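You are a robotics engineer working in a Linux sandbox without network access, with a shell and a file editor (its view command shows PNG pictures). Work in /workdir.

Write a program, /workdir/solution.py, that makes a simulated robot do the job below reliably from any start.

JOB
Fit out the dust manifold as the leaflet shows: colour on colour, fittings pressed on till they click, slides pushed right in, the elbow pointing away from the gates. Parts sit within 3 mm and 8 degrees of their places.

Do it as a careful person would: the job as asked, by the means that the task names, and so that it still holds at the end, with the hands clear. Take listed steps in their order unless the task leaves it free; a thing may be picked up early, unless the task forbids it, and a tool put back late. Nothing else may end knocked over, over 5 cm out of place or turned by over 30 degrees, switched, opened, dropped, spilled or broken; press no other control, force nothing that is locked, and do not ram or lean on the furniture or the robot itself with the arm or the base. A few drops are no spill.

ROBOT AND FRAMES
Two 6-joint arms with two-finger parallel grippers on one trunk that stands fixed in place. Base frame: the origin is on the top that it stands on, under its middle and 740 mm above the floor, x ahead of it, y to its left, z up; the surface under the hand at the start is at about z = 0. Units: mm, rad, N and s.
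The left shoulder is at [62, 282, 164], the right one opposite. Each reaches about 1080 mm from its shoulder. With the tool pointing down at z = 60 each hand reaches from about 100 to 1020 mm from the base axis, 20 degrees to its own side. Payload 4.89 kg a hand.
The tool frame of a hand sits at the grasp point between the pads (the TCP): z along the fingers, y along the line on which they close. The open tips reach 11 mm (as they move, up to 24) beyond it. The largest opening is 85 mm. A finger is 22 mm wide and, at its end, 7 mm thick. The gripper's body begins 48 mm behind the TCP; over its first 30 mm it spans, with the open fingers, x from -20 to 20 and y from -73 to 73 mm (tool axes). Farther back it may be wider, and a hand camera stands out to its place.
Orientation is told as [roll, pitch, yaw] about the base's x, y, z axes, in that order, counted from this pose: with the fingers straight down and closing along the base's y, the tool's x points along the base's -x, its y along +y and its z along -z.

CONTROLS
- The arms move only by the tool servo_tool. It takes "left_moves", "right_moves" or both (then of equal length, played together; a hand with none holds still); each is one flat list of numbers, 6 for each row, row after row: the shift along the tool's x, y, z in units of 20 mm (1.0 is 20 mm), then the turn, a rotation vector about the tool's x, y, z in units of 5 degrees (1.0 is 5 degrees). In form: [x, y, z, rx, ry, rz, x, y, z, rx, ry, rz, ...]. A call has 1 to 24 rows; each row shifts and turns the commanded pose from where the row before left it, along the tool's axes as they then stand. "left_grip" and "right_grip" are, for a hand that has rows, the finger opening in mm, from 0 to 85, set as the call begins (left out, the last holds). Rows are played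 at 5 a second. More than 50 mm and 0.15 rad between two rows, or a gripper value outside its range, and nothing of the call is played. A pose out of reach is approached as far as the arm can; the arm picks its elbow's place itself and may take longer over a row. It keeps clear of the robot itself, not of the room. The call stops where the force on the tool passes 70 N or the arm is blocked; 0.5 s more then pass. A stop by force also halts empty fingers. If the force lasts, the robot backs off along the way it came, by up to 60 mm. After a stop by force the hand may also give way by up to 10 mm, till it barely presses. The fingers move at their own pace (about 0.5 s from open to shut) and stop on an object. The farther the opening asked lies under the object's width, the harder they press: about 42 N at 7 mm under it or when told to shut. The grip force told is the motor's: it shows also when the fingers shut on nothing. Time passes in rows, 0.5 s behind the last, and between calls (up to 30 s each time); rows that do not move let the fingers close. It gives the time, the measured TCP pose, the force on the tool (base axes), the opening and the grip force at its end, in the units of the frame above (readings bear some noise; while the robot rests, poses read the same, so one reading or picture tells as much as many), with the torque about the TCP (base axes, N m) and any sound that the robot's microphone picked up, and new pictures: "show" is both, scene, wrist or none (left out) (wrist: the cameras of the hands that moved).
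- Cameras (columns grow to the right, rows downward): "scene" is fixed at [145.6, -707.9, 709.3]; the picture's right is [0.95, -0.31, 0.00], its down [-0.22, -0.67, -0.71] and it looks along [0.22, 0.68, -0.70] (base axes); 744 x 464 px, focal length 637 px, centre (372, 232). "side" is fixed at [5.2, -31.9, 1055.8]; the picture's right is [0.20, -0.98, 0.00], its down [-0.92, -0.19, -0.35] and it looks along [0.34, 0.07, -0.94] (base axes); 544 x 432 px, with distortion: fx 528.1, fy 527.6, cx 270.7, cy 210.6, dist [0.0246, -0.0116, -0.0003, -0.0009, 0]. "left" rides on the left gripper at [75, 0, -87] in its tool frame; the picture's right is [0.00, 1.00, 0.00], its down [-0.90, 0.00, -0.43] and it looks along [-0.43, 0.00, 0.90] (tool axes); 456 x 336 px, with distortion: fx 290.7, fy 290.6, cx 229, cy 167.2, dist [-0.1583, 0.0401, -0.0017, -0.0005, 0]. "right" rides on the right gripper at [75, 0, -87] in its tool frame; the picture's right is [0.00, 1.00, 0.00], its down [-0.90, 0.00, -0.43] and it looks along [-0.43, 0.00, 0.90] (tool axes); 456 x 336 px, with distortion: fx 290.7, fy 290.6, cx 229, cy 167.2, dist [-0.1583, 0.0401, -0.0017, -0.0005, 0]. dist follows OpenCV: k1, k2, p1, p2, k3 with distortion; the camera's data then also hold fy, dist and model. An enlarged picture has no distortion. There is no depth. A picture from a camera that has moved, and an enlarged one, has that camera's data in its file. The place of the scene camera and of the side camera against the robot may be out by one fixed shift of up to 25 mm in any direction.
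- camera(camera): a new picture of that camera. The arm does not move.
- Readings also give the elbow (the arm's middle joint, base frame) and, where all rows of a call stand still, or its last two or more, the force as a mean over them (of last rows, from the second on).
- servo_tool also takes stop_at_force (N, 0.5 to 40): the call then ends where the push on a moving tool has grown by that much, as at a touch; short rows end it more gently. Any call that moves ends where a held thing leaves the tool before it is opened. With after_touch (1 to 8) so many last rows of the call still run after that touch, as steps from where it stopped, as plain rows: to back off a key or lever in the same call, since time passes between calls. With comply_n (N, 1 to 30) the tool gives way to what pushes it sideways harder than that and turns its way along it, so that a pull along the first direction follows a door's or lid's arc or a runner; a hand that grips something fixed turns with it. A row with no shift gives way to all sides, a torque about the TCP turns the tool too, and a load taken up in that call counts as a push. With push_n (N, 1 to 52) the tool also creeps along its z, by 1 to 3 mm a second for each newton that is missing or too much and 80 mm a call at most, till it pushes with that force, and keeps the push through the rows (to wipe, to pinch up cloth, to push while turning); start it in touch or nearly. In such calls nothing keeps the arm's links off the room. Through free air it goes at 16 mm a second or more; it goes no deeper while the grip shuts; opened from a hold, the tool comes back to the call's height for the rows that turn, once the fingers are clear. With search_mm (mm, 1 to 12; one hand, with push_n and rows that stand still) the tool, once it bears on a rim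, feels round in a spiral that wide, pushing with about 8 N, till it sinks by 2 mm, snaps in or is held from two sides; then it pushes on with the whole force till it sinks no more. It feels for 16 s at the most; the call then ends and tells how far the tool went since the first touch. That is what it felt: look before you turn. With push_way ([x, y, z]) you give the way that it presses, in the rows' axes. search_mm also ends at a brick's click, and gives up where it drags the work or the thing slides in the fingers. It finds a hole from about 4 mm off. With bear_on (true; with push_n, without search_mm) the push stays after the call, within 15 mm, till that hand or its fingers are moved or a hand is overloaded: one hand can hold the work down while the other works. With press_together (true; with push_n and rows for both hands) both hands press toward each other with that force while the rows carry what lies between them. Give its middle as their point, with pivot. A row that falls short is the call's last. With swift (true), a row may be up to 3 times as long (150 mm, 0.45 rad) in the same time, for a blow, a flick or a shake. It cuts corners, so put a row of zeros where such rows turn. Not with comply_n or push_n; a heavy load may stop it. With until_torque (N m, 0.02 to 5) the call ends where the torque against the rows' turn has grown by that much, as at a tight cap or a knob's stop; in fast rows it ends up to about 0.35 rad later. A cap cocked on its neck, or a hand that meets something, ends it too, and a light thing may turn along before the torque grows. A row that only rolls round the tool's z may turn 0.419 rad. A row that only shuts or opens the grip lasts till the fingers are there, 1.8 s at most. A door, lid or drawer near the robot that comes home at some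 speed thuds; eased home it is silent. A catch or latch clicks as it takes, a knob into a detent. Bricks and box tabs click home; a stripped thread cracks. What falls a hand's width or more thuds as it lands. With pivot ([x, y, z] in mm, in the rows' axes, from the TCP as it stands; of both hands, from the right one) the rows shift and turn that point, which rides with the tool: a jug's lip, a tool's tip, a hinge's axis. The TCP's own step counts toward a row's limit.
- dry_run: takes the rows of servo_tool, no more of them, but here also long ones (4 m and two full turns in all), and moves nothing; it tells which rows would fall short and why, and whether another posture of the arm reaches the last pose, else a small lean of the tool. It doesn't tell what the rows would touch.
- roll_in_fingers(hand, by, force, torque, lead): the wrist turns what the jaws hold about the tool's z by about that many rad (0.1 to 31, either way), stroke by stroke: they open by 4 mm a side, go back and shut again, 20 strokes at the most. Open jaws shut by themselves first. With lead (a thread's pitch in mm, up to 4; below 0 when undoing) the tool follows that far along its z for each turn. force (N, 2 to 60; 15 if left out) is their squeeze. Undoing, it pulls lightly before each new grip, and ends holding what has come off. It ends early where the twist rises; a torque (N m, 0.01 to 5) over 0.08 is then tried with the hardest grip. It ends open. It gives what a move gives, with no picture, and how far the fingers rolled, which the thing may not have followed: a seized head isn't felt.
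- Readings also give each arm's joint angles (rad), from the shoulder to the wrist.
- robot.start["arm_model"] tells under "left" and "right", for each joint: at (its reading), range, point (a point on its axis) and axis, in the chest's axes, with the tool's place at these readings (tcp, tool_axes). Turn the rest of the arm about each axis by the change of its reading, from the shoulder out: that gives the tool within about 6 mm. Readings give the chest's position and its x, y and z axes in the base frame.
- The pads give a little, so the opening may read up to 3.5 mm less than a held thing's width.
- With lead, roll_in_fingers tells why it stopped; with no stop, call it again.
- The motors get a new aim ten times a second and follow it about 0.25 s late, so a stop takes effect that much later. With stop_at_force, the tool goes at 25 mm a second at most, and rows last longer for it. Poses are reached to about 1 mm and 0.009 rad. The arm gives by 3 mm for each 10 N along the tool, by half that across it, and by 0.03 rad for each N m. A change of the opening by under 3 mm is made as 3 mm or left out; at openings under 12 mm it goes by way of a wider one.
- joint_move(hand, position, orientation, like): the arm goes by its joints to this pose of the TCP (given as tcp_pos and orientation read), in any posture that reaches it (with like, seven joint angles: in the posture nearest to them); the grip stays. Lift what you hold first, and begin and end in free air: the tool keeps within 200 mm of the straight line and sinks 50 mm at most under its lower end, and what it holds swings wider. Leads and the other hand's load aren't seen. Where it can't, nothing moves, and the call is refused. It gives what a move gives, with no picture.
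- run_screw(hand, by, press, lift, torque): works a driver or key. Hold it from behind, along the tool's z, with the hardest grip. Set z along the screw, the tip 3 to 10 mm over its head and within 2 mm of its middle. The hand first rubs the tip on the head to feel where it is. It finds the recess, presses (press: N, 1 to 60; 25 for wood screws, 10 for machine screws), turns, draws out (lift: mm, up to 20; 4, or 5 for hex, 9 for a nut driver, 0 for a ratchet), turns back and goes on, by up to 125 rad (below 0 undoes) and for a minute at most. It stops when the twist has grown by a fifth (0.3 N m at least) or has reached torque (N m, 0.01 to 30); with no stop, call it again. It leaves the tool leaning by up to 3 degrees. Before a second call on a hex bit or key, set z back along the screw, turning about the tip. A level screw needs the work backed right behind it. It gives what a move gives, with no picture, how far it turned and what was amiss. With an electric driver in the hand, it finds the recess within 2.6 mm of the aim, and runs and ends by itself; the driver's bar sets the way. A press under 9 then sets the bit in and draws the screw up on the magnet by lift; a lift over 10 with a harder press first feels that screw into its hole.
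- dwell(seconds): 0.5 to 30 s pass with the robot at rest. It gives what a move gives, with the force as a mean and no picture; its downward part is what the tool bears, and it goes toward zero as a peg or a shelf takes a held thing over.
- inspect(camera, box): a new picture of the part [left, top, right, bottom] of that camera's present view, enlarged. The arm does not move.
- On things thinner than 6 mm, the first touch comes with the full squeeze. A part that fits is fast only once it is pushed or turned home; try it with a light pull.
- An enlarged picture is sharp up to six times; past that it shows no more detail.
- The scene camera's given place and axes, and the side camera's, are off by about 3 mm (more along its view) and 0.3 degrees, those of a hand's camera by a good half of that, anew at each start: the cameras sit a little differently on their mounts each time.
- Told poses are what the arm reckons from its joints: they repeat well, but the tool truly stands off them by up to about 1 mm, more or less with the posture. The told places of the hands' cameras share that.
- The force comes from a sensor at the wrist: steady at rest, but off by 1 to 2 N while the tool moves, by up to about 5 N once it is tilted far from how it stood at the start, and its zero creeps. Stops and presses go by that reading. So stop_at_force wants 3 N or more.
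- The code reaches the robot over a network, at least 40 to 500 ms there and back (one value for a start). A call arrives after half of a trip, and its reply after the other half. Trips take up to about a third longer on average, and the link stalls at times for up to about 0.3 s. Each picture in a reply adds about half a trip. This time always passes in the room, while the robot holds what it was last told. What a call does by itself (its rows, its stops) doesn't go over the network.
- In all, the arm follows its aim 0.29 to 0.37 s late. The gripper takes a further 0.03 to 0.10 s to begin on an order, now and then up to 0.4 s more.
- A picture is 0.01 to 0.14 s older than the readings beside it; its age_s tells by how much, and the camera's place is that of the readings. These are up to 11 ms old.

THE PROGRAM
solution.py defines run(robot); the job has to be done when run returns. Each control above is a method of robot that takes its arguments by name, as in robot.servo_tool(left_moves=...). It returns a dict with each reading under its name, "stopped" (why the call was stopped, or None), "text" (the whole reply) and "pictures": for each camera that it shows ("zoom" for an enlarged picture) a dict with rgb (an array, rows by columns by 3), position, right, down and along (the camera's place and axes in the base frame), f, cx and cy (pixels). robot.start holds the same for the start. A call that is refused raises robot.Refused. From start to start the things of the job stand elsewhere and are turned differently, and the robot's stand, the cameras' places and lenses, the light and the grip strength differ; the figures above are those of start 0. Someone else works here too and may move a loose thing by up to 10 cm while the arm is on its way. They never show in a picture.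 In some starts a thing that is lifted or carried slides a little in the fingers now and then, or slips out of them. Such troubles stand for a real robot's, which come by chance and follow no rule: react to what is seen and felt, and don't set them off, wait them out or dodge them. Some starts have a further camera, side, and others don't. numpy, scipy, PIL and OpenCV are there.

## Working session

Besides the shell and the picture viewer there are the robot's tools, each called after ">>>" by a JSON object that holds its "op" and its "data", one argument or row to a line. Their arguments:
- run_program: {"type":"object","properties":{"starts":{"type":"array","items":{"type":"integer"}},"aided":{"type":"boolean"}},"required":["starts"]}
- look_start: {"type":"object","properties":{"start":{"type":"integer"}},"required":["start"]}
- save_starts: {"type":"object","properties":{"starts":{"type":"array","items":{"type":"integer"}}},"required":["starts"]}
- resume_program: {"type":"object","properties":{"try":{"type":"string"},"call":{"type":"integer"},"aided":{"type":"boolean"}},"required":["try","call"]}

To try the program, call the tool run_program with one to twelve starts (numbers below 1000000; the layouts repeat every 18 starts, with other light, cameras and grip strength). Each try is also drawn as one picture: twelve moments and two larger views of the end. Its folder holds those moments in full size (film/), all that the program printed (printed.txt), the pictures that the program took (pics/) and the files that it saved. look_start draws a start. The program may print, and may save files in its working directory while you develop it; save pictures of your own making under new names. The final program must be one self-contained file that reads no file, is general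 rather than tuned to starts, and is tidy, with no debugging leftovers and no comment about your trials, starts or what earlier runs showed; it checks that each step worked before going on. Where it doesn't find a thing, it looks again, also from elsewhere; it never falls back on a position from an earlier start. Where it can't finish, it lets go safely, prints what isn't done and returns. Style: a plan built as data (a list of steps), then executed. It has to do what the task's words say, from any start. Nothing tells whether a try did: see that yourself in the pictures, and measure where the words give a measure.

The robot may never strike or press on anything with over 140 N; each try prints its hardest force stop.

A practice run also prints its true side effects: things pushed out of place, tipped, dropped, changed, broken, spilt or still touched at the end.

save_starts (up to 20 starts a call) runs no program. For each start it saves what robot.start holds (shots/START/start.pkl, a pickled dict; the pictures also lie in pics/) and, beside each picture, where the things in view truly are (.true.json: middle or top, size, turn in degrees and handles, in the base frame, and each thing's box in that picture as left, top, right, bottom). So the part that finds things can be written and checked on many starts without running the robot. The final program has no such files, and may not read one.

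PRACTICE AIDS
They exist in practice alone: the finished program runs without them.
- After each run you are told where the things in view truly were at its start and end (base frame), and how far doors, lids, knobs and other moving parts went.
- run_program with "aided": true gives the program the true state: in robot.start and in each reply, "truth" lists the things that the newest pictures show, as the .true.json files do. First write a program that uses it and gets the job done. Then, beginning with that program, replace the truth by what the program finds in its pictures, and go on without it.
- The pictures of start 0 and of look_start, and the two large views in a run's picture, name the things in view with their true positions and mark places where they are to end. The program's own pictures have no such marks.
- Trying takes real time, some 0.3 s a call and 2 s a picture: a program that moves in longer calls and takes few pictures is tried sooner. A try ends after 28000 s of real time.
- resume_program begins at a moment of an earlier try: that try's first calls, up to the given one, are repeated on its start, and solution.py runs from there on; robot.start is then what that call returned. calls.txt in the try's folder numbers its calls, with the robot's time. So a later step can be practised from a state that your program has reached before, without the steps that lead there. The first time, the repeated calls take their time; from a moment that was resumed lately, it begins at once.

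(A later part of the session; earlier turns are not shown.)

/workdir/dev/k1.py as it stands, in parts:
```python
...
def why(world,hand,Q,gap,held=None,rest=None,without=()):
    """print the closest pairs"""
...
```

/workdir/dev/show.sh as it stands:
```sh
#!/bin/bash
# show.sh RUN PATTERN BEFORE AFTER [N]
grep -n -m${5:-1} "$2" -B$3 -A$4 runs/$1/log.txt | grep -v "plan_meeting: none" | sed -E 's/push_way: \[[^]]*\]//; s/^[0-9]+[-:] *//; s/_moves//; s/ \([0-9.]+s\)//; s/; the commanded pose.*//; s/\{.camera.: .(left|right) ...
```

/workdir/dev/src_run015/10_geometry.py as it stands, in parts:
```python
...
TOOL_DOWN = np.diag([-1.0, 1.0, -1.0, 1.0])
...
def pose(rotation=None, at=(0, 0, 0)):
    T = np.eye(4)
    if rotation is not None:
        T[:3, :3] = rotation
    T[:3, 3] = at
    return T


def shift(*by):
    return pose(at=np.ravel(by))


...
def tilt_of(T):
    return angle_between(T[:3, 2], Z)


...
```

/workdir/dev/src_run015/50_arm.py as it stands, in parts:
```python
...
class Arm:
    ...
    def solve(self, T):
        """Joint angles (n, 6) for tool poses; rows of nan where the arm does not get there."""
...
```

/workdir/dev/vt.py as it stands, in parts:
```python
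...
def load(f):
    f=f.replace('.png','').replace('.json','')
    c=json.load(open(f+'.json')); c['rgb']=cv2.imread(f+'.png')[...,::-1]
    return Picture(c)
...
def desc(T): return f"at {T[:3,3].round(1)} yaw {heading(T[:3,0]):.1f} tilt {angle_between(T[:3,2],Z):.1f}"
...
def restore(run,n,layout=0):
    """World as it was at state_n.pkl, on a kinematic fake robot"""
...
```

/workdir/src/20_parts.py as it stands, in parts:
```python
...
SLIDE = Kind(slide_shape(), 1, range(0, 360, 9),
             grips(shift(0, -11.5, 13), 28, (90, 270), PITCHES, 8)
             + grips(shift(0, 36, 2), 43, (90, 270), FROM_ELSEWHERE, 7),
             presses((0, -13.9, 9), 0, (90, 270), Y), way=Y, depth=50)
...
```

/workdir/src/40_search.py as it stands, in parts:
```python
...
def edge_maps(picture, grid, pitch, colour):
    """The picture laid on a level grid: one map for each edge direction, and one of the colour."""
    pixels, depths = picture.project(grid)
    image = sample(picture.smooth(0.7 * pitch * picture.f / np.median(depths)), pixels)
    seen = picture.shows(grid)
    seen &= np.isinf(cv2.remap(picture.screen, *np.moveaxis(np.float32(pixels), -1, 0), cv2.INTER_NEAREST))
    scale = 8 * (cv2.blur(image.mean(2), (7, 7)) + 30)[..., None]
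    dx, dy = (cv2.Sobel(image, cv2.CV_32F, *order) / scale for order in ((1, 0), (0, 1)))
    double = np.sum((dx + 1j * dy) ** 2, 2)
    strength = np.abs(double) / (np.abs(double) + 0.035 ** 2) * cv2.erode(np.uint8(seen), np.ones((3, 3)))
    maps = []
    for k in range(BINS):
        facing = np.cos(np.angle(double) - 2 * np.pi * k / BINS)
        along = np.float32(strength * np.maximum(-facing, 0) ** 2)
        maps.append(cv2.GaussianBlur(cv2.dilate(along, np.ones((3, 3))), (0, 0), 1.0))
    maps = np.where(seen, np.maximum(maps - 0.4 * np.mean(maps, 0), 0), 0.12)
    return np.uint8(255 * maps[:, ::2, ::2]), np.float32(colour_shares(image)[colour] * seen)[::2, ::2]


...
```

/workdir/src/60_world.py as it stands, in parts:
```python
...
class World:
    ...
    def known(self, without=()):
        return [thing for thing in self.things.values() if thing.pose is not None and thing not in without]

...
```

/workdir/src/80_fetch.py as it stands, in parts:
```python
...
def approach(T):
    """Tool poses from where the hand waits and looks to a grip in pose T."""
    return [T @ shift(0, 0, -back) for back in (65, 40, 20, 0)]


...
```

View /workdir/tmp/a.png

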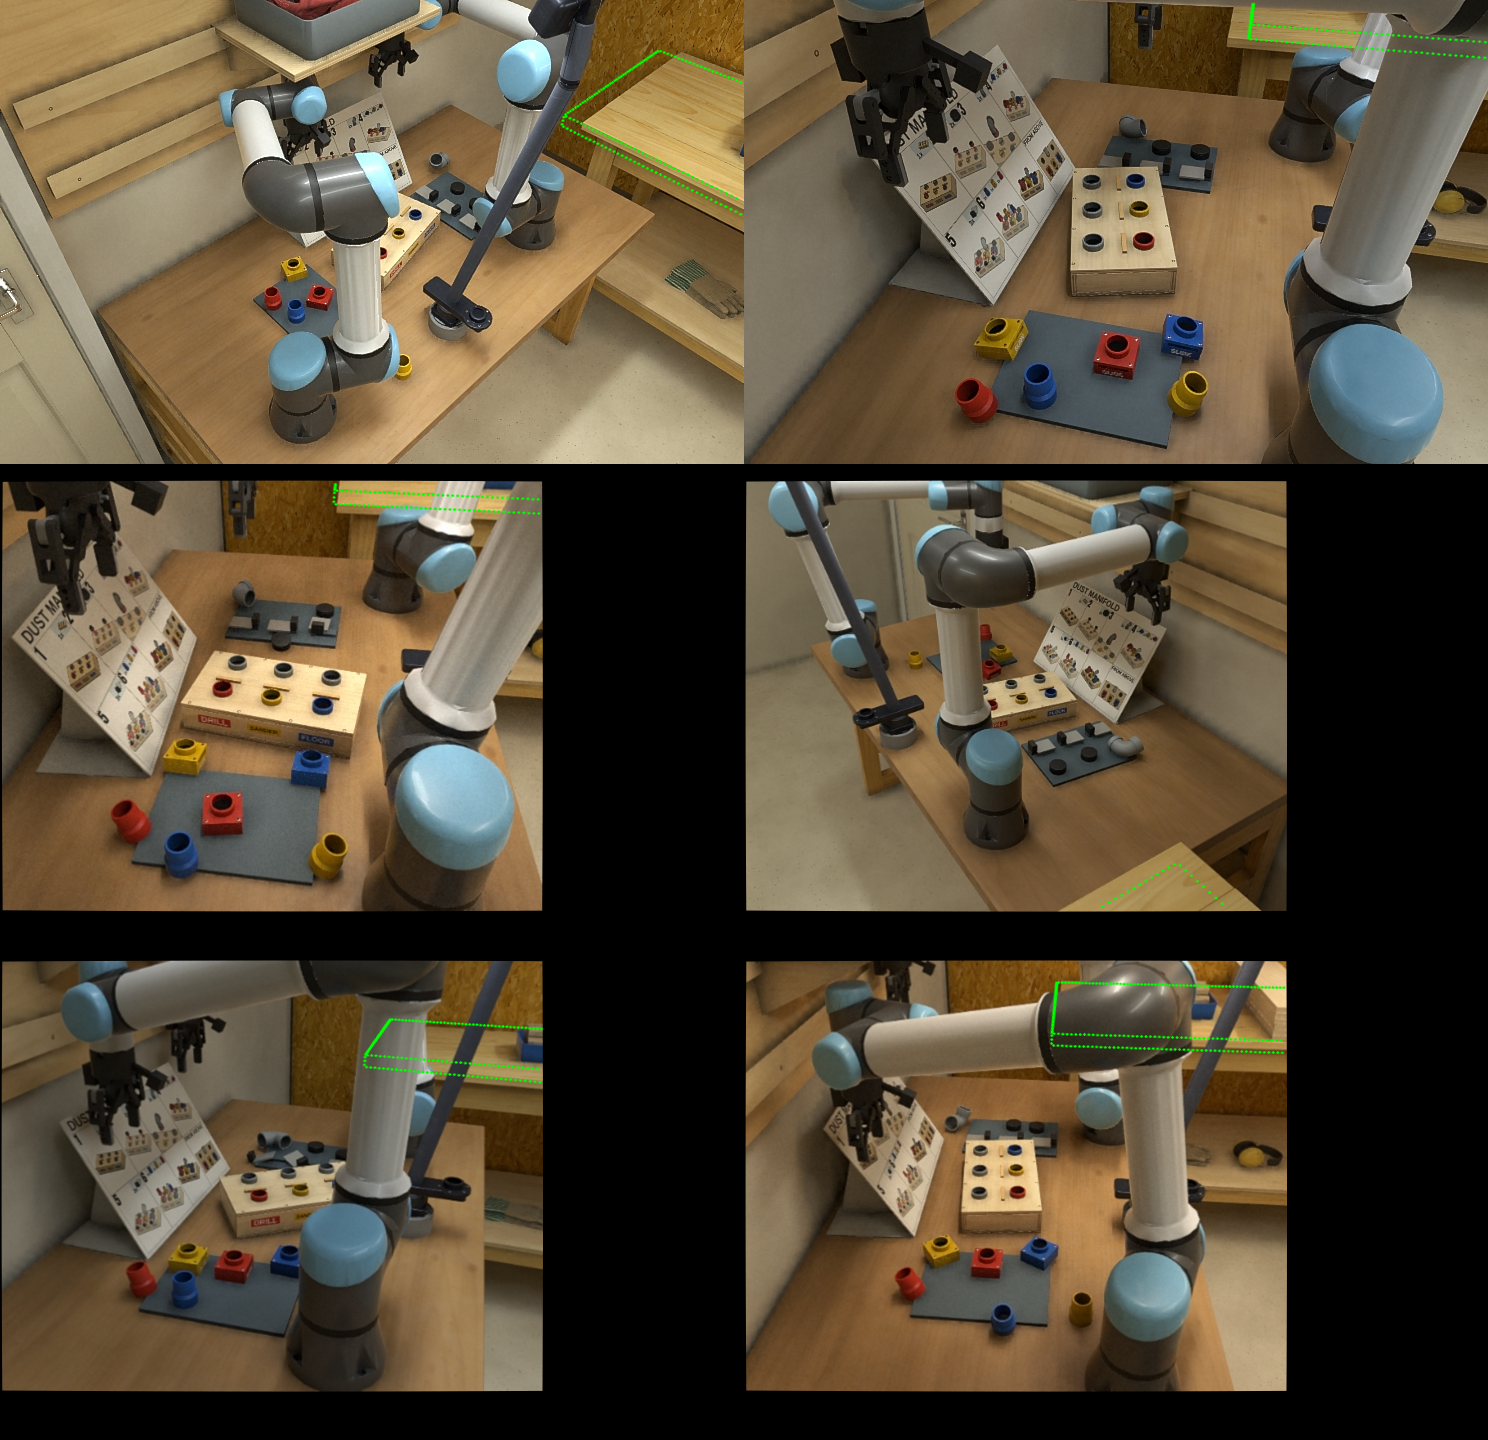

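```bash
cd /workdir && export OMP_NUM_THREADS=1 OPENBLAS_NUM_THREADS=1
cat > dev/k11.py <<'E'
import sys; sys.path.insert(0,'dev')
from k1 import *
w,plan=restore('019_start34',412,16); s=w.things['slide 1']; print(desc(s.pose), desc(w.things['leaflet'].pose))
for t in w.known(): print(t.name,desc(t.pose))
for hand in w.hands:
    for grip in SLIDE.grips:
        way=approach(s.pose@grip.pose)+[shift(0,0,70)@s.pose@grip.pose]; Q=hand.arm.solve(way)
        if tilt_of(way[0]@TOOL_DOWN)>60: continue
        print(hand.side,round(grip.pitch),grip.width,'tilt',round(tilt_of(way[0]@TOOL_DOWN)),way[0][:3,3],[ 'nan' if np.isnan(q).any() else why(w,hand,q,grip.opening-8,rest=hand.other.rests[1])[0] for q in Q[[0,3,4]]])
E
python dev/k11.py | sed 's/np.float64//g; s/np.float32//g'; grep -n "slide 1" runs/019_start34/log.txt | head
```

```text
at [ 499.8 -286.3    7.2] yaw 3.1 tilt 18.7 at [555.  20.   0.] yaw -91.0 tilt 0.0
base at [365.9 -16.3   0.3] yaw -118.1 tilt 0.0
leaflet at [555.  20.   0.] yaw -91.0 tilt 0.0
red gate at [376.5  80.   62.3] yaw -118.5 tilt 0.0
yellow gate at [334.1   0.6  62.3] yaw -118.2 tilt 0.0
blue gate at [291.7 -78.8  62.3] yaw -118.1 tilt 0.0
red cuff at [460.8 373.7   2.4] yaw -22.9 tilt 14.8
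yellow cuff at [122.7 185.7  -0.8] yaw 0.1 tilt 0.2
blue cuff at [298.6 346.6   8.5] yaw 0.2 tilt 0.2
elbow at [408.2 -38.9  62.3] yaw -118.1 tilt 0.0
slide 1 at [ 499.8 -286.3    7.2] yaw 3.1 tilt 18.7
slide 2 at [307.7  14.8  78.6] yaw -118.2 tilt 0.0
slide 3 at [350.4  94.2  78.6] yaw -118.5 tilt 0.0
cap 1 at [450.6  40.5  62.3] yaw -118.1 tilt 0.0
cap 2 at [ 365.9 -118.3   62.3] yaw -118.1 tilt 0.0
left 0 28 tilt 19 [ 530.2 -300.9   95.7] ['nan', ('furn', ((-47.7), 5, 44)), 'nan']
left 15 28 tilt 22 [ 529.4 -279.2   96.6] [('furn', ((-46.2), 5, 44)), ('furn', ((-31.8), 5, 44)), ('furn', ((-31.8), 5, 44))]
left 15 28 tilt 26 [ 531.  -322.5   94.5] ['nan', 'nan', 'nan']
left 30 28 tilt 32 [ 526.5 -257.6   91.7] [('furn', ((-21.3), 5, 44)), ('furn', ((-12.8), 5, 44)), ('furn', ((-12.8), 5, 44))]
left 30 28 tilt 37 [ 529.8 -343.7   87.6] ['nan', 'nan', 'nan']
left 0 28 tilt 19 [ 530.2 -300.9   95.7] ['nan', ('furn', ((-47.7), 5, 44)), 'nan']
left 15 28 tilt 26 [ 531.  -322.5   94.5] ['nan', 'nan', 'nan']
left 15 28 tilt 22 [ 529.4 -279.2   96.6] [('furn', ((-46.2), 5, 44)), ('furn', ((-31.8), 5, 44)), ('furn', ((-31.8), 5, 44))]
left 30 28 tilt 37 [ 529.8 -343.7   87.6] ['nan', 'nan', 'nan']
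left 30 28 tilt 32 [ 526.5 -257.6   91.7] [('furn', ((-21.3), 5, 44)), ('furn', ((-12.8), 5, 44)), ('furn', ((-12.8), 5, 44))]
right 0 28 tilt 19 [ 530.2 -300.9   95.7] [('furn', ((-40.9), 6, 44)), ('furn', ((-20.2), 6, 44)), ('furn', ((-20.2), 6, 44))]
right 15 28 tilt 22 [ 529.4 -279.2   96.6] [('furn', ((-34.9), 6, 44)), ('furn', ((-15.6), 6, 44)), ('furn', ((-15.6), 6, 44))]
right 15 28 tilt 26 [ 531.  -322.5   94.5] [('furn', ((-41.1), 6, 44)), ('furn', ((-20.5), 6, 44)), ('furn', ((-20.5), 6, 44))]
right 30 28 tilt 32 [ 526.5 -257.6   91.7] [('furn', ((-21.7), 6, 44)), ('furn', ((-5.1), 6, 44)), ('furn', ((-5.1), 6, 44))]
right 30 28 tilt 37 [ 529.8 -343.7   87.6] [('furn', ((-33.5), 6, 44)), ('furn', ((-14.5), 6, 44)), ('furn', ((-14.5), 6, 44))]
right 0 28 tilt 19 [ 530.2 -300.9   95.7] [('furn', ((-40.9), 6, 44)), ('furn', ((-20.2), 6, 44)), ('furn', ((-20.2), 6, 44))]
right 15 28 tilt 26 [ 531.  -322.5   94.5] [('furn', ((-41.1), 6, 44)), ('furn', ((-20.5), 6, 44)), ('furn', ((-20.5), 6, 44))]
right 15 28 tilt 22 [ 529.4 -279.2   96.6] [('furn', ((-34.9), 6, 44)), ('furn', ((-15.6), 6, 44)), ('furn', ((-15.6), 6, 44))]
right 30 28 tilt 37 [ 529.8 -343.7   87.6] [('furn', ((-33.5), 6, 44)), ('furn', ((-14.5), 6, 44)), ('furn', ((-14.5), 6, 44))]
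right 30 28 tilt 32 [ 526.5 -257.6   91.7] [('furn', ((-21.7), 6, 44)), ('furn', ((-5.1), 6, 44)), ('furn', ((-5.1), 6, 44))]
37: > recognise: slide 1 0.26 [301.7 185.8  15.2] yaw 90.5 tilt 9.4 (0.5s)
41: > recognise: slide 1 0.18 [263.9 294.5  11.8] yaw -90.3 tilt 8.2 (0.4s)
45: > recognise: slide 1 0.24 [301.6 186.5  14.5] yaw 90.6 tilt 8.8 (0.5s)
49: > recognise: slide 1 0.13 [344.1 180.7  17.1] yaw 83.5 tilt 23.0 (0.4s)
53: > recognise: slide 1 0.38 [ 301.8 -226.1   15.5] yaw 83.0 tilt 14.3 (0.4s)
59: > recognise: slide 1 0.07 [ 459.9 -355.7   16.6] yaw 176.3 tilt 8.9 (0.4s)
63: > recognise: slide 1 0.74 [ 499.8 -286.3    7.2] yaw 3.1 tilt 18.7 (0.4s)
624:blue gate's slide: the fingers cannot get at the slide 1
627:blue gate's slide: the fingers cannot get at the slide 1
630:blue gate's slide: the fingers cannot get at the slide 1
```

View /workdir/runs/019_start34/film.png

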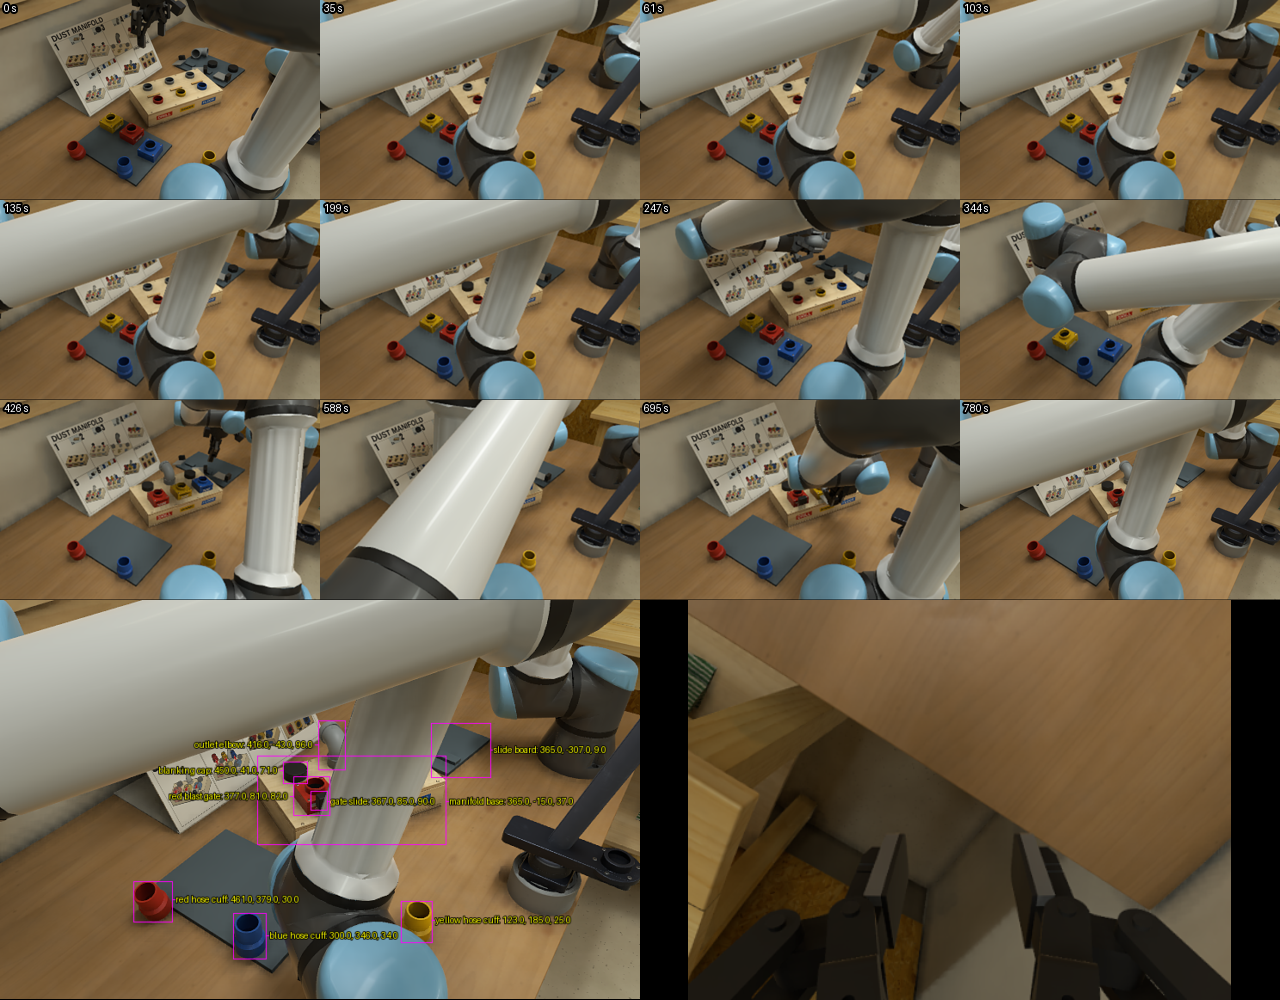

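```bash
cd /workdir && export OMP_NUM_THREADS=1 OPENBLAS_NUM_THREADS=1 && python - <<'E'
import json,glob
for k in range(18):
    for f in glob.glob(f'shots/{k}/pics/*scene.true.json'):
        t=json.load(open(f)); t=t if isinstance(t,list) else t['things']
        print(k,[{a:b for a,b in x.items() if a not in('box','name')} for x in t if 'leaf' in x['name']])
E
```

```text
0 [{'centre': [584.0, 50.0, 133.0], 'size': [420.0, 193.0, 265.0], 'yaw': -86.0, 'tilt': 0, 'foot_top_z': [0.0, 265.0]}]
1 [{'centre': [542.0, -13.0, 133.0], 'size': [420.0, 193.0, 265.0], 'yaw': -90.0, 'tilt': 0, 'foot_top_z': [0.0, 265.0]}]
2 [{'centre': [556.0, -47.0, 133.0], 'size': [420.0, 193.0, 265.0], 'yaw': -89.0, 'tilt': 0, 'foot_top_z': [0.0, 265.0]}]
3 [{'centre': [596.0, -67.0, 133.0], 'size': [420.0, 193.0, 265.0], 'yaw': -90.0, 'tilt': 0, 'foot_top_z': [0.0, 265.0]}]
4 [{'centre': [640.0, -59.0, 133.0], 'size': [420.0, 193.0, 265.0], 'yaw': -90.0, 'tilt': 0, 'foot_top_z': [0.0, 265.0]}]
5 [{'centre': [657.0, 7.0, 133.0], 'size': [420.0, 193.0, 265.0], 'yaw': -90.0, 'tilt': 0, 'foot_top_z': [0.0, 265.0]}]
6 [{'centre': [543.0, 24.0, 133.0], 'size': [420.0, 193.0, 265.0], 'yaw': -94.0, 'tilt': 0, 'foot_top_z': [0.0, 265.0]}]
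7 [{'centre': [549.0, 76.0, 133.0], 'size': [420.0, 193.0, 265.0], 'yaw': -90.0, 'tilt': 0, 'foot_top_z': [0.0, 265.0]}]
8 [{'centre': [544.0, 1.0, 133.0], 'size': [420.0, 193.0, 265.0], 'yaw': -88.0, 'tilt': 0, 'foot_top_z': [0.0, 265.0]}]
9 [{'centre': [545.0, -70.0, 133.0], 'size': [420.0, 193.0, 265.0], 'yaw': -90.0, 'tilt': 0, 'foot_top_z': [0.0, 265.0]}]
10 [{'centre': [555.0, -47.0, 133.0], 'size': [420.0, 193.0, 265.0], 'yaw': -89.0, 'tilt': 0, 'foot_top_z': [0.0, 265.0]}]
11 [{'centre': [648.0, 17.0, 133.0], 'size': [420.0, 193.0, 265.0], 'yaw': -92.0, 'tilt': 0, 'foot_top_z': [0.0, 265.0]}]
12 [{'centre': [595.0, -20.0, 133.0], 'size': [420.0, 193.0, 265.0], 'yaw': -90.0, 'tilt': 0, 'foot_top_z': [0.0, 265.0]}]
13 [{'centre': [598.0, -119.0, 133.0], 'size': [420.0, 193.0, 265.0], 'yaw': -88.0, 'tilt': 0, 'foot_top_z': [0.0, 265.0]}]
14 [{'centre': [606.0, -104.0, 133.0], 'size': [420.0, 193.0, 265.0], 'yaw': -89.0, 'tilt': 0, 'foot_top_z': [0.0, 265.0]}]
15 [{'centre': [542.0, -123.0, 133.0], 'size': [420.0, 193.0, 265.0], 'yaw': -92.0, 'tilt': 0, 'foot_top_z': [0.0, 265.0]}]
16 [{'centre': [648.0, 18.0, 133.0], 'size': [420.0, 193.0, 265.0], 'yaw': -93.0, 'tilt': 0, 'foot_top_z': [0.0, 265.0]}]
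17 [{'centre': [559.0, -98.0, 133.0], 'size': [420.0, 193.0, 265.0], 'yaw': -90.0, 'tilt': 0, 'foot_top_z': [0.0, 265.0]}]
```

```bash
cd /workdir && W=200 dev/show.sh 019_start34 "does not enter" 32 14 1
```

```text
> choose_grasp: slide 3 left pitch 15 w 28 cost 704 [ -0. -16.4 31.1] yaw -90.0 tilt 165.0
#231 t427.9 {left: 2, left_grip: 41.0} -> [343.9, -244.0, 87.7] [-0.199, -0.131, 0.499] F[-0.7, -0.8, 0.1] gap 41.6 
#232 t430.4 {left: 5, stop_at_force: 7} -> [352.9, -249.7, 48.5] [-0.206, -0.131, 0.49] F[-0.6, -0.6, -0.1] gap 41.6 
#233 t432.2 {left: 1, left_grip: 0.0} -> [352.8, -249.6, 48.8] [-0.207, -0.131, 0.49] F[-0.7, -0.7, 0.2] gap 28.1 
#234 t434.0 {left: 4} -> [352.6, -249.5, 118.9] [-0.206, -0.131, 0.49] F[0.0, -0.4, 0.2] gap 28.1 
#235 pic86 inspect left 
> refit: slide 3 0.70 [ 366.1 -249.1 86.7] yaw -63.6 tilt 13.8 moved [-1.1 0.8 0.6] 0.6deg
#236 t437.3 {left: 8} -> [310.5, 21.5, 196.2] [0.003, -0.262, -0.492] F[-0.7, -0.4, 0.1] gap 28.1 
#237 pic87 inspect left 
> refit: red gate 0.80 [375.1 82.8 61.9] yaw -118.3 tilt 0.0 moved [ 0. -0.2 0.4] 0.2deg
#238 pic88 inspect left 
> refit: slide 3 0.65 [326.1 15.8 166.6] yaw -116.9 tilt 1.1 moved [0.4 0.3 0.1] 1.7deg
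#239 t440.3 {left: 4} -> [285.5, 129.8, 195.9] [-0.014, -0.255, -0.51] F[-0.6, -0.2, 0.5] gap 28.1 
#240 t442.0 {left: 4} -> [286.2, 128.8, 117.0] [-0.014, -0.255, -0.51] F[0.2, -0.8, 0.9] gap 28.1 
#241 pic89 inspect left 
> refit: slide 3 0.66 [298.1 124.6 78.8] yaw -117.4 tilt 3.4 moved [-2.6 2.1 -7.8] 3.7deg
#242 t443.8 {left: 1} -> [286.8, 129.2, 115.5] [-0.03, -0.306, -0.524] F[-1.2, -0.1, 0.6] gap 28.1 
#243 t445.0 {left: 1} -> [286.9, 129.3, 115.6] [-0.024, -0.316, -0.523] F[-0.2, 0.0, 0.2] gap 28.1 
#244 t446.3 {left: 7, stop_at_force: 3.5} -> [287.2, 128.7, 115.4] [-0.024, -0.316, -0.523] F[-0.8, -0.2, 0.5] gap 28.1 ["stopped in row 2 (left hand): touch
#245 t447.4 {left: 1} -> [286.7, 129.4, 114.4] [-0.024, -0.316, -0.525] F[-0.9, -1.0, 0.1] gap 28.1 
#246 t448.6 {left: 7, stop_at_force: 3.5} -> [286.9, 129.5, 114.0] [-0.024, -0.316, -0.524] F[-1.0, -0.4, 0.0] gap 28.1 ["stopped in row 2 (left hand): touch
#247 t449.7 {left: 1} -> [287.1, 129.5, 117.6] [-0.024, -0.316, -0.526] F[-0.4, -0.1, -0.3] gap 28.1 
#248 t452.1 {left: 7, stop_at_force: 3.5} -> [296.2, 123.7, 116.9] [-0.024, -0.316, -0.515] F[-1.2, -0.3, -0.3] gap 28.1 ["stopped in row 7 (left hand): touch
#249 t453.6 {left: 3} -> [286.2, 128.6, 115.3] [-0.024, -0.316, -0.525] F[-0.4, -0.9, 0.0] gap 28.1 
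#250 t455.0 {left: 7, stop_at_force: 3.5} -> [286.9, 127.9, 115.4] [-0.024, -0.316, -0.525] F[-0.2, -0.2, 0.3] gap 28.1 ["stopped in row 3 (left hand): touch
#251 t456.1 {left: 1} -> [287.1, 130.4, 115.7] [-0.024, -0.316, -0.525] F[-0.6, -0.7, -0.4] gap 28.1 
#252 t457.4 {left: 7, stop_at_force: 3.5} -> [289.0, 129.6, 116.0] [-0.024, -0.316, -0.525] F[-0.5, -0.8, 0.0] gap 28.1 ["stopped in row 3 (left hand): touch
#253 t458.5 {left: 1} -> [286.9, 129.4, 112.4] [-0.024, -0.314, -0.525] F[0.2, -0.3, 0.1] gap 28.1 
#254 t459.8 {left: 7, stop_at_force: 3.5} -> [287.3, 129.5, 112.1] [-0.025, -0.316, -0.526] F[-1.2, -0.6, 0.5] gap 28.1 ["stopped in row 2 (left hand): touch
#255 t461.1 {left: 2} -> [286.3, 128.8, 119.0] [-0.024, -0.314, -0.515] F[0.3, -0.1, -0.2] gap 28.1 
#256 t463.5 {left: 7, stop_at_force: 3.5} -> [296.5, 124.5, 117.8] [-0.016, -0.318, -0.527] F[-1.0, -0.1, -0.8] gap 28.1 ["stopped in row 7 (left hand): touch
#257 t465.0 {left: 3} -> [286.7, 129.6, 115.7] [-0.025, -0.314, -0.524] F[0.1, -0.8, -0.3] gap 28.1 
red gate's slide: the slide 3 does not enter its slot
#258 t467.3 {seconds: 1.5} -> [129.3, -808.1, 261.1] [-0.007, 0.002, -1.744] F[-0.1, 0.4, -0.8] gap 56.9 
#259 t470.6 {left: 5, stop_at_force: 15} -> [286.3, 129.4, 176.4] [-0.024, -0.312, -0.524] F[0.2, -0.4, -1.0] gap 28.1 
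== STEP red gate's slide
#260 pic90 inspect left 
> refit: slide 3 0.62 [302.4 121.6 146.6] yaw -119.1 tilt 3.2 moved [ 2.4 -1.8 7.8] 3.3deg
#261 t472.8 {left: 3} -> [395.1, 174.1, 196.2] [-0.035, -0.256, -0.503] F[-0.9, -0.2, 0.3] gap 28.1 
#262 pic91 inspect left 
> refit: red gate 0.82 [375. 82.6 61.7] yaw -118.2 tilt 0.0 moved [-0. -0.2 -0.3] 0.1deg
#263 pic92 inspect left 
> refit: slide 3 0.67 [408.9 166.6 165.7] yaw -118.3 tilt 1.2 moved [-0.4 -0. 0.2] 1.1deg
#264 t475.9 {left: 4} -> [285.1, 128.9, 195.9] [-0.009, -0.26, -0.506] F[0.5, -0.1, -0.3] gap 28.1 
#265 t477.6 {left: 4} -> [285.7, 129.3, 116.8] [-0.014, -0.265, -0.506] F[0.3, -0.4, 0.3] gap 28.1 
#266 pic93 inspect left 
> refit: slide 3 0.68 [301. 122.3 86.4] yaw -118.2 tilt 0.2 moved [ 0.3 -0.2 -0.2] 0.0deg
```

```bash
cd /workdir && cat dev/h1.py; W=200 dev/show.sh 019_start34 "does not enter" 0 105 1 | grep -v "stop_at_force: 3.5\|{left: 1}" | tail -62
```

```text
import sys; sys.path.insert(0,'dev')
from vt import *
def tool_pose(L,i,side):
    for l in L[i::-1]:
        m=re.search(side+r'_moves.*?-> \[(.*?)\] \[(.*?)\].* gap (\S+)',l)
        if m: return pose(Rotation.from_euler('xyz',eval(m[2])).as_matrix(),eval(m[1]))@TOOL_DOWN,float(m[3])
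def inhand(runs,name):
    out=[]
    for run in runs:
        fw={m[1]:float(m[2]) for m in re.finditer(r'calibrate: (\w+) (\S+)',open(f'runs/{run}/log.txt').read())}
        for f,i,L in logged(run):
            if 'refit: '+name in L[i+1]:
                side='left' if "'left'" in L[i] else 'right'
                T,gap=tool_pose(L,i,side); n,s,P=parse(L[i+1])
                if np.linalg.norm(P[:3,3]-T[:3,3])<45 and 20<gap<60 and P[2,3]>60 and T[2,3]>100 and (name!='slide' or gap<30):
                    c=json.load(open(f.replace('.png','.json'))); c['rgb']=cv2.imread(f)[...,::-1]
                    p=Picture(c,fw.get(side,0)); b=gripper_balls(gap); p.mark_robot(apply(T,b[:,:3]),b[:,3])
                    out.append(dict(run=run,n=int(re.search(r'#(\d+)',L[i])[1]),p=p,tool=T,P=P,s=s,line=L[i+1]))
    return out
if __name__=='__main__':
    D=inhand(['016_start15','016_start4'],'slide'); ims=[]
    for d in D:
        if (d['run'][-2:],d['n']) in (('15',264),('15',267)) or (d['run'][-1]=='4' and len(ims)<4 and ('tilt 4.6' in d['line'] or 'tilt 3.2' in d['line'])):
            T=fit(d['p'],SLIDE.shape,d['P'],(3,2,1.4,1,.7,.5)); print(d['run'],d['n'],desc(T),agreement(d['p'],SLIDE.shape,T))
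            ims.append(cv2.resize(draw(d['p'],[(SLIDE.shape,T)],3),(820,604))[:,140:-140])
    cv2.imwrite('tmp/a.png',np.vstack([np.hstack(ims[k:k+2]) for k in (0,2)]))
#288 t515.6 {left: 1, left_grip: 41.1} -> [205.7, 128.1, 30.7] [-0.019, -0.258, -0.538] F[-0.3, -0.3, 0.3] gap 40.9 
#289 t517.4 {left: 4} -> [192.5, 138.0, 93.3] [-0.019, -0.258, -0.538] F[0.7, -1.3, 0.7] gap 40.9 
== STEP red gate's slide
#290 t520.2 {left: 8} -> [241.8, 81.9, 296.5] [0.002, 0.262, -1.396] F[0.5, -0.4, -1.1] gap 40.9 
#291 pic94 camera left 
#292 pic95 inspect left 
> recognise: slide 3 0.90 [221.2 121. 0.8] yaw -121.2 tilt 0.6
> recognise: cap 2 0.18 [248.2 105. 1.6] yaw 1.5 tilt 10.0
> recognise: elbow 0.45 [251.6 104. -2.7] yaw 58.9 tilt 1.6
> choose_grasp: slide 3 left pitch 15 w 28 cost 1283 [ -0. -16.4 31.1] yaw -90.0 tilt 165.0
#293 t533.2 {left: 8} -> [193.6, 136.4, 94.8] [-0.004, -0.253, -0.543] F[0.5, -1.3, 0.1] gap 40.9 
#294 pic96 inspect left 
> recognise: slide 3 0.79 [220.3 120.3 -0.3] yaw -121.2 tilt 0.1
> refit: slide 3 0.86 [220.3 120.2 -0.3] yaw -121.2 tilt 0.1 moved [-0.9 -0.7 -1.1] 0.8deg
> choose_grasp: slide 3 right pitch 15 w 28 cost 3357 [ -0. -16.4 31.1] yaw 90.0 tilt 165.0
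#295 t539.8 {left: 22} -> [127.1, 807.3, 261.0] [-0.007, -0.002, 1.742] F[0.3, -1.3, -0.6] gap 40.9 
#296 t541.9 {right: 1, right_grip: 41.0} -> [128.1, -808.6, 261.4] [-0.007, 0.002, -1.746] F[-0.6, 0.0, 0.0] gap 40.9 
#297 t548.5 {right: 24} -> [422.4, -325.5, 183.5] [-0.133, 0.431, 1.45] F[-1.0, -0.6, -0.2] gap 40.9 
#298 t552.5 {right: 16} -> [189.1, 137.8, 93.3] [0.002, 0.269, 2.595] F[-1.4, -1.1, -1.4] gap 40.9 
#299 pic97 inspect right 
> recognise: slide 3 0.83 [219.7 119.4 0.1] yaw -121.0 tilt 0.0
> refit: slide 3 0.83 [219.7 119.4 0.1] yaw -121.0 tilt 0.0 moved [-0.5 -0.8 0.4] 0.2deg
> choose_grasp: slide 3 right pitch 15 w 28 cost 734 [ -0. -16.4 31.1] yaw 90.0 tilt 165.0
#300 t554.9 {right: 2, right_grip: 41.0} -> [197.3, 133.3, 69.6] [-0.004, 0.256, 2.604] F[-0.5, -0.5, -0.2] gap 40.9 
#301 t557.4 {right: 4, stop_at_force: 7} -> [205.7, 127.6, 31.7] [0.0, 0.265, 2.595] F[-1.2, -0.1, -0.1] gap 40.9 
#302 t558.7 {right: 1, right_grip: 0.0} -> [205.6, 127.7, 32.0] [0.0, 0.265, 2.595] F[-0.9, 0.1, 0.2] gap 28.1 
#303 t560.5 {right: 4} -> [206.0, 127.9, 101.5] [0.0, 0.265, 2.595] F[-1.0, 0.0, -1.4] gap 28.1 
#304 pic98 inspect right 
> refit: slide 3 0.85 [220.3 119.3 69.5] yaw -120.9 tilt 0.3 moved [ 0.6 0.7 -0.1] 0.3deg
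#305 t562.7 {right: 4} -> [250.4, 46.9, 198.2] [0.0, 0.26, 2.649] F[-0.8, -0.7, -1.7] gap 28.1 
#306 pic99 inspect right 
> refit: red gate 0.75 [375.9 81.3 62.1] yaw -118.5 tilt 0.0 moved [ 0.9 -1.3 0.4] 0.3deg
#307 pic100 inspect right 
> refit: slide 3 0.87 [264.8 39.4 165.8] yaw -117.9 tilt 0.3 moved [0. 0. 0.1] 0.1deg
#308 t565.6 {right: 4} -> [286.7, 129.6, 199.1] [-0.007, 0.263, 2.639] F[-0.8, -1.0, -1.0] gap 28.1 
#309 t567.5 {right: 5} -> [287.2, 128.2, 118.4] [-0.009, 0.263, 2.63] F[-0.9, -0.5, -1.1] gap 28.1 
#310 pic101 inspect right 
> refit: slide 3 0.88 [301.3 120.7 86.4] yaw -118.8 tilt 0.3 moved [ 0. -0. -0.] 0.1deg
#311 t569.2 {right: 1} -> [287.2, 130.1, 110.6] [0.0, 0.26, 2.641] F[-1.2, -0.7, -0.7] gap 28.1 
#312 t570.3 {right: 1} -> [286.6, 127.8, 109.8] [0.0, 0.26, 2.632] F[-1.1, -0.9, -0.7] gap 28.1 
#314 t573.4 {right: 1} -> [286.8, 127.0, 108.5] [0.0, 0.26, 2.632] F[-0.4, -0.3, -1.1] gap 28.1 
#316 t576.1 {right: 1} -> [286.4, 127.7, 111.2] [0.0, 0.26, 2.632] F[-1.3, -0.1, -1.3] gap 28.1 
#318 t579.0 {right: 1} -> [286.8, 126.3, 110.0] [0.003, 0.267, 2.632] F[-0.4, 0.0, -0.9] gap 28.1 
#320 t581.7 {right: 1} -> [287.1, 128.8, 109.6] [0.0, 0.256, 2.632] F[-0.4, 0.2, -0.8] gap 28.1 
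#322 t584.9 {right: 2} -> [286.8, 127.1, 106.7] [-0.002, 0.26, 2.634] F[-1.2, -0.3, -1.3] gap 28.1 
#324 t587.9 {right: 2} -> [286.8, 127.9, 112.6] [-0.004, 0.26, 2.634] F[-1.2, -0.1, -1.1] gap 28.1 
#326 t590.9 {right: 1} -> [286.6, 127.6, 110.5] [0.002, 0.265, 2.63] F[-0.7, -0.4, -1.1] gap 28.1 
red gate's slide: the slide 3 does not enter its slot
#327 t593.2 {seconds: 1.5} -> [286.6, 127.5, 110.5] [0.002, 0.264, 2.632] F[-0.5, -0.3, -1.0] gap 28.1 
#328 t596.5 {right: 6, stop_at_force: 15} -> [286.0, 127.6, 170.4] [0.002, 0.264, 2.632] F[-0.6, -0.3, -1.5] gap 28.1 
== STEP red gate's slide
#329 pic102 inspect right 
> refit: slide 3 0.85 [300.8 119.9 138.4] yaw -119.0 tilt 0.3 moved [-0. 0. -0.1] 0.1deg
#330 t598.5 {right: 3} -> [250.3, 46.2, 198.8] [0.005, 0.265, 2.644] F[-1.2, 0.3, -1.4] gap 28.1 
#331 pic103 inspect right 
> refit: red gate 0.77 [376.2 81.3 62.3] yaw -118.6 tilt 0.0 moved [ 0.4 -0. 0.3] 0.1deg
#332 pic104 inspect right 
> refit: slide 3 0.88 [265.3 38.7 166.9] yaw -118.3 tilt 0.5 moved [-0. -0. 0.] 0.1deg
#333 t601.6 {right: 4} -> [288.0, 128.4, 198.2] [-0.005, 0.26, 2.632] F[0.0, -1.0, -1.8] gap 28.1 
#334 t603.3 {right: 4} -> [286.7, 129.8, 118.8] [-0.004, 0.262, 2.641] F[-0.6, -0.3, -0.4] gap 28.1 
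#335 pic105 inspect right 
> refit: slide 3 0.85 [301.1 121.9 87.1] yaw -118.4 tilt 0.1 moved [ 0. -0. 0.] 0.2deg
```

```bash
cd /workdir && W=170 dev/show.sh 019_start34 "#310 pic" 0 62 1; W=170 dev/show.sh 019_start34 "#266 pic" 0 20 1
```

```text
#310 pic101 inspect right 
> refit: slide 3 0.88 [301.3 120.7 86.4] yaw -118.8 tilt 0.3 moved [ 0. -0. -0.] 0.1deg
#311 t569.2 {right: 1} -> [287.2, 130.1, 110.6] [0.0, 0.26, 2.641] F[-1.2, -0.7, -0.7] gap 28.1 
#312 t570.3 {right: 1} -> [286.6, 127.8, 109.8] [0.0, 0.26, 2.632] F[-1.1, -0.9, -0.7] gap 28.1 
#313 t572.3 {right: 7, stop_at_force: 3.5} -> [289.6, 126.6, 109.7] [0.0, 0.259, 2.632] F[-2.4, 0.7, -1.6] gap 28.1 ["stopped in row 5 (right hand): touch
#314 t573.4 {right: 1} -> [286.8, 127.0, 108.5] [0.0, 0.26, 2.632] F[-0.4, -0.3, -1.1] gap 28.1 
#315 t575.0 {right: 7, stop_at_force: 3.5} -> [289.6, 126.5, 108.4] [0.0, 0.259, 2.632] F[-2.2, -0.5, -1.3] gap 28.1 ["stopped in row 4 (right hand): touch
#316 t576.1 {right: 1} -> [286.4, 127.7, 111.2] [0.0, 0.26, 2.632] F[-1.3, -0.1, -1.3] gap 28.1 
#317 t577.8 {right: 7, stop_at_force: 3.5} -> [289.3, 126.0, 111.1] [0.0, 0.259, 2.632] F[-1.7, 0.2, -1.5] gap 28.1 ["stopped in row 5 (right hand): touch
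#318 t579.0 {right: 1} -> [286.8, 126.3, 110.0] [0.003, 0.267, 2.632] F[-0.4, 0.0, -0.9] gap 28.1 
#319 t580.6 {right: 7, stop_at_force: 3.5} -> [288.9, 125.1, 109.8] [0.003, 0.265, 2.632] F[-1.0, 0.7, -1.0] gap 28.1 ["stopped in row 4 (right hand): touch
#320 t581.7 {right: 1} -> [287.1, 128.8, 109.6] [0.0, 0.256, 2.632] F[-0.4, 0.2, -0.8] gap 28.1 
#321 t583.6 {right: 7, stop_at_force: 3.5} -> [291.6, 126.8, 110.5] [0.0, 0.258, 2.632] F[-1.0, 0.1, -1.0] gap 28.1 ["stopped in row 5 (right hand): touch
#322 t584.9 {right: 2} -> [286.8, 127.1, 106.7] [-0.002, 0.26, 2.634] F[-1.2, -0.3, -1.3] gap 28.1 
#323 t586.6 {right: 7, stop_at_force: 3.5} -> [289.6, 125.9, 106.8] [-0.004, 0.26, 2.634] F[-1.2, -0.3, -1.8] gap 28.1 ["stopped in row 5 (right hand): touch
#324 t587.9 {right: 2} -> [286.8, 127.9, 112.6] [-0.004, 0.26, 2.634] F[-1.2, -0.1, -1.1] gap 28.1 
#325 t589.8 {right: 7, stop_at_force: 3.5} -> [290.2, 126.2, 112.4] [-0.002, 0.256, 2.63] F[-0.6, 0.5, -1.2] gap 28.1 ["stopped in row 5 (right hand): touch
#326 t590.9 {right: 1} -> [286.6, 127.6, 110.5] [0.002, 0.265, 2.63] F[-0.7, -0.4, -1.1] gap 28.1 
red gate's slide: the slide 3 does not enter its slot
#327 t593.2 {seconds: 1.5} -> [286.6, 127.5, 110.5] [0.002, 0.264, 2.632] F[-0.5, -0.3, -1.0] gap 28.1 
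#328 t596.5 {right: 6, stop_at_force: 15} -> [286.0, 127.6, 170.4] [0.002, 0.264, 2.632] F[-0.6, -0.3, -1.5] gap 28.1 
== STEP red gate's slide
#329 pic102 inspect right 
> refit: slide 3 0.85 [300.8 119.9 138.4] yaw -119.0 tilt 0.3 moved [-0. 0. -0.1] 0.1deg
#330 t598.5 {right: 3} -> [250.3, 46.2, 198.8] [0.005, 0.265, 2.644] F[-1.2, 0.3, -1.4] gap 28.1 
#331 pic103 inspect right 
> refit: red gate 0.77 [376.2 81.3 62.3] yaw -118.6 tilt 0.0 moved [ 0.4 -0. 0.3] 0.1deg
#332 pic104 inspect right 
> refit: slide 3 0.88 [265.3 38.7 166.9] yaw -118.3 tilt 0.5 moved [-0. -0. 0.] 0.1deg
#333 t601.6 {right: 4} -> [288.0, 128.4, 198.2] [-0.005, 0.26, 2.632] F[0.0, -1.0, -1.8] gap 28.1 
#334 t603.3 {right: 4} -> [286.7, 129.8, 118.8] [-0.004, 0.262, 2.641] F[-0.6, -0.3, -0.4] gap 28.1 
#335 pic105 inspect right 
> refit: slide 3 0.85 [301.1 121.9 87.1] yaw -118.4 tilt 0.1 moved [ 0. -0. 0.] 0.2deg
#336 t605.0 {right: 1} -> [287.6, 128.9, 110.3] [-0.005, 0.262, 2.63] F[-1.1, -0.8, -0.7] gap 28.1 
#337 t606.1 {right: 1} -> [287.9, 129.0, 110.3] [-0.005, 0.262, 2.639] F[-0.7, -0.1, -1.1] gap 28.1 
#338 t608.4 {right: 7, stop_at_force: 3.5} -> [298.7, 122.6, 110.3] [-0.005, 0.262, 2.639] F[-0.7, -0.4, -1.6] gap 28.1 
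#339 t611.3 {right: 10, comply_n: 2.5, stop_at_force: 6} -> [332.4, 104.7, 110.2] [-0.005, 0.262, 2.639] F[-1.1, -0.2, -0.5] gap 28.1 
#340 t613.9 {right: 8, push_n: 5.07, } -> [335.6, 102.7, 110.8] [-0.004, 0.258, 2.639] F[-5.3, 2.4, -0.8] gap 28.1 
#341 t615.2 {right: 2, push_n: 1.57, } -> [335.4, 102.6, 110.8] [-0.005, 0.26, 2.639] F[-1.1, -0.2, -1.3] gap 28.1 
#342 t616.5 {right: 1, right_grip: 41.1} -> [335.5, 102.6, 110.7] [-0.005, 0.262, 2.639] F[-0.4, -0.6, -1.1] gap 40.9 
#343 t618.2 {right: 4} -> [321.9, 110.4, 172.7] [-0.005, 0.262, 2.639] F[-0.6, -0.6, -1.3] gap 40.9 
#344 pic106 inspect right 
> refit: red gate 0.80 [376.3 81.2 62.8] yaw -118.5 tilt 0.0 moved [ 0.1 -0.2 0.4] 0.1deg
> refit: slide 3 0.78 [350. 94.9 79.1] yaw -118.5 tilt 0.0 moved [-0.2 -0.4 0. ] 0.0deg
> check_place: slide 3 proud False [0. 0. 0.]
== STEP yellow gate's slide
> choose_grasp: slide 2 left pitch 15 w 28 cost 3808 [ -0. -16.4 31.1] yaw 90.0 tilt 165.0
#345 t626.6 {right: 24} -> [355.0, -417.4, 85.6] [0.743, 0.541, -0.033] F[0.4, 1.9, -2.7] gap 40.9 
#346 t630.0 {right: 24} -> [328.3, -471.1, 70.2] [0.904, 1.065, -0.688] F[0.0, 0.3, -3.3] gap 40.9 [the right wrist leant on something, up to 54 N, hardest press of base,
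yellow gate's slide: the right hand did not arrive: stopped in row 9 (right hand): the arm was blocked (hand on something outside)
#347 t632.3 {seconds: 1.5} -> [328.3, -470.9, 70.3] [0.904, 1.065, -0.688] F[0.0, -0.1, -3.3] gap 40.9 [hardest press of base, trunk or arm so far: 36 N, stops so far: 1]
#348 t635.6 {right: 5, stop_at_force: 15} -> [323.3, -528.1, 88.6] [0.904, 1.065, -0.688] F[0.5, -0.2, -2.7] gap 40.9 [hardest press of base, trunk or arm so far: 36 N, s
== STEP yellow gate's slide
> choose_grasp: slide 2 left pitch 15 w 28 cost 3125 [ -0. -16.4 31.1] yaw 90.0 tilt 165.0
#349 t637.1 {right: 16} -> [318.1, -547.9, 90.9] [0.819, 1.028, -0.798] F[-0.1, 0.8, -2.1] gap 40.9 [the right wrist leant on something, up to 80 N, hardest press of base
yellow gate's slide: the right hand did not arrive: stopped in row 3 (right hand): the arm was blocked
#350 t639.4 {seconds: 1.5} -> [318.1, -547.8, 91.2] [0.815, 1.033, -0.801] F[0.3, 0.4, -2.1] gap 40.9 [the right wrist leant on something, up to 19 N, hardest press of ba
#351 t642.0 {right: 5, stop_at_force: 15} -> [313.5, -579.9, 102.9] [0.811, 1.033, -0.803] F[0.2, 0.1, -1.5] gap 40.9 [the right wrist leant on something, up to 28 N, har
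== STEP yellow gate's slide
> choose_grasp: slide 2 left pitch 15 w 28 cost 3105 [ -0. -16.4 31.1] yaw 90.0 tilt 165.0
#352 t643.5 {right: 15} -> [306.2, -593.9, 104.4] [0.745, 1.002, -0.887] F[-2.9, 1.3, 9.9] gap 40.9 [hardest press of base, trunk or arm so far: 51 N, stops so far: 3, th
yellow gate's slide: the right hand did not arrive: stopped in row 3 (right hand): the force on the tool passed its limit at 70 N (the readings are from after the stop)
#353 t645.8 {seconds: 1.5} -> [307.0, -593.9, 104.8] [0.749, 1.002, -0.885] F[-0.3, -0.3, -2.3] gap 40.9 [hardest press of base, trunk or arm so far: 51 N, stops so far: 
#266 pic93 inspect left 
> refit: slide 3 0.68 [301. 122.3 86.4] yaw -118.2 tilt 0.2 moved [ 0.3 -0.2 -0.2] 0.0deg
#267 t479.5 {left: 1} -> [285.3, 130.0, 108.3] [-0.014, -0.265, -0.506] F[-0.3, -0.7, 0.5] gap 28.1 
#268 t480.6 {left: 1} -> [286.2, 129.2, 108.3] [-0.021, -0.262, -0.511] F[-0.5, -1.0, 0.4] gap 28.1 
#269 t482.3 {left: 7, stop_at_force: 3.5} -> [288.9, 127.2, 108.2] [-0.021, -0.262, -0.513] F[-1.2, 0.8, 0.7] gap 28.1 ["stopped in row 4 (left hand): touch
#270 t483.4 {left: 1} -> [286.6, 129.0, 106.9] [-0.019, -0.257, -0.506] F[-0.7, -0.9, -0.3] gap 28.1 
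#271 t485.1 {left: 7, stop_at_force: 3.5} -> [289.2, 128.3, 106.8] [-0.023, -0.255, -0.508] F[-0.1, -0.7, -0.2] gap 28.1 ["stopped in row 4 (left hand): touch
#272 t486.2 {left: 1} -> [285.7, 128.8, 110.0] [-0.018, -0.265, -0.509] F[-0.4, -0.7, 0.0] gap 28.1 
#273 t487.9 {left: 7, stop_at_force: 3.5} -> [289.2, 127.1, 109.3] [-0.018, -0.265, -0.509] F[-1.1, -0.6, -0.3] gap 28.1 ["stopped in row 4 (left hand): touch
#274 t489.0 {left: 1} -> [285.8, 128.3, 109.5] [-0.018, -0.265, -0.518] F[0.9, -0.3, 0.0] gap 28.1 
#275 t490.6 {left: 7, stop_at_force: 3.5} -> [288.6, 125.8, 108.7] [-0.017, -0.265, -0.52] F[-0.2, 1.0, 0.0] gap 28.1 ["stopped in row 4 (left hand): touch
#276 t491.8 {left: 1} -> [286.8, 130.8, 108.7] [-0.026, -0.26, -0.508] F[0.2, -1.0, 0.1] gap 28.1 
#277 t493.5 {left: 7, stop_at_force: 3.5} -> [290.7, 128.6, 108.3] [-0.026, -0.264, -0.509] F[0.1, -0.2, 0.8] gap 28.1 ["stopped in row 5 (left hand): touch
#278 t494.8 {left: 2} -> [286.3, 129.4, 106.3] [-0.014, -0.257, -0.511] F[0.2, -0.4, -0.6] gap 28.1 
#279 t496.5 {left: 7, stop_at_force: 3.5} -> [289.3, 127.8, 105.2] [-0.018, -0.265, -0.51] F[0.4, -0.4, 0.0] gap 28.1 ["stopped in row 4 (left hand): touch
#280 t497.8 {left: 2} -> [285.8, 129.4, 111.6] [-0.024, -0.26, -0.508] F[-0.2, -0.7, 0.0] gap 28.1 
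#281 t499.5 {left: 7, stop_at_force: 3.5} -> [289.6, 126.9, 110.9] [-0.024, -0.26, -0.508] F[-0.5, 0.0, -0.1] gap 28.1 ["stopped in row 5 (left hand): touch
#282 t500.6 {left: 1} -> [286.4, 129.8, 108.9] [-0.018, -0.264, -0.511] F[0.4, -0.4, -0.1] gap 28.1 
red gate's slide: the slide 3 does not enter its slot
#283 t502.9 {seconds: 1.5} -> [129.2, -808.1, 261.1] [-0.007, 0.002, -1.744] F[-0.5, 0.3, -0.7] gap 56.9 
#284 t506.2 {left: 6, stop_at_force: 15} -> [286.1, 129.9, 168.7] [-0.018, -0.264, -0.51] F[0.0, -0.8, -0.4] gap 28.1 
```

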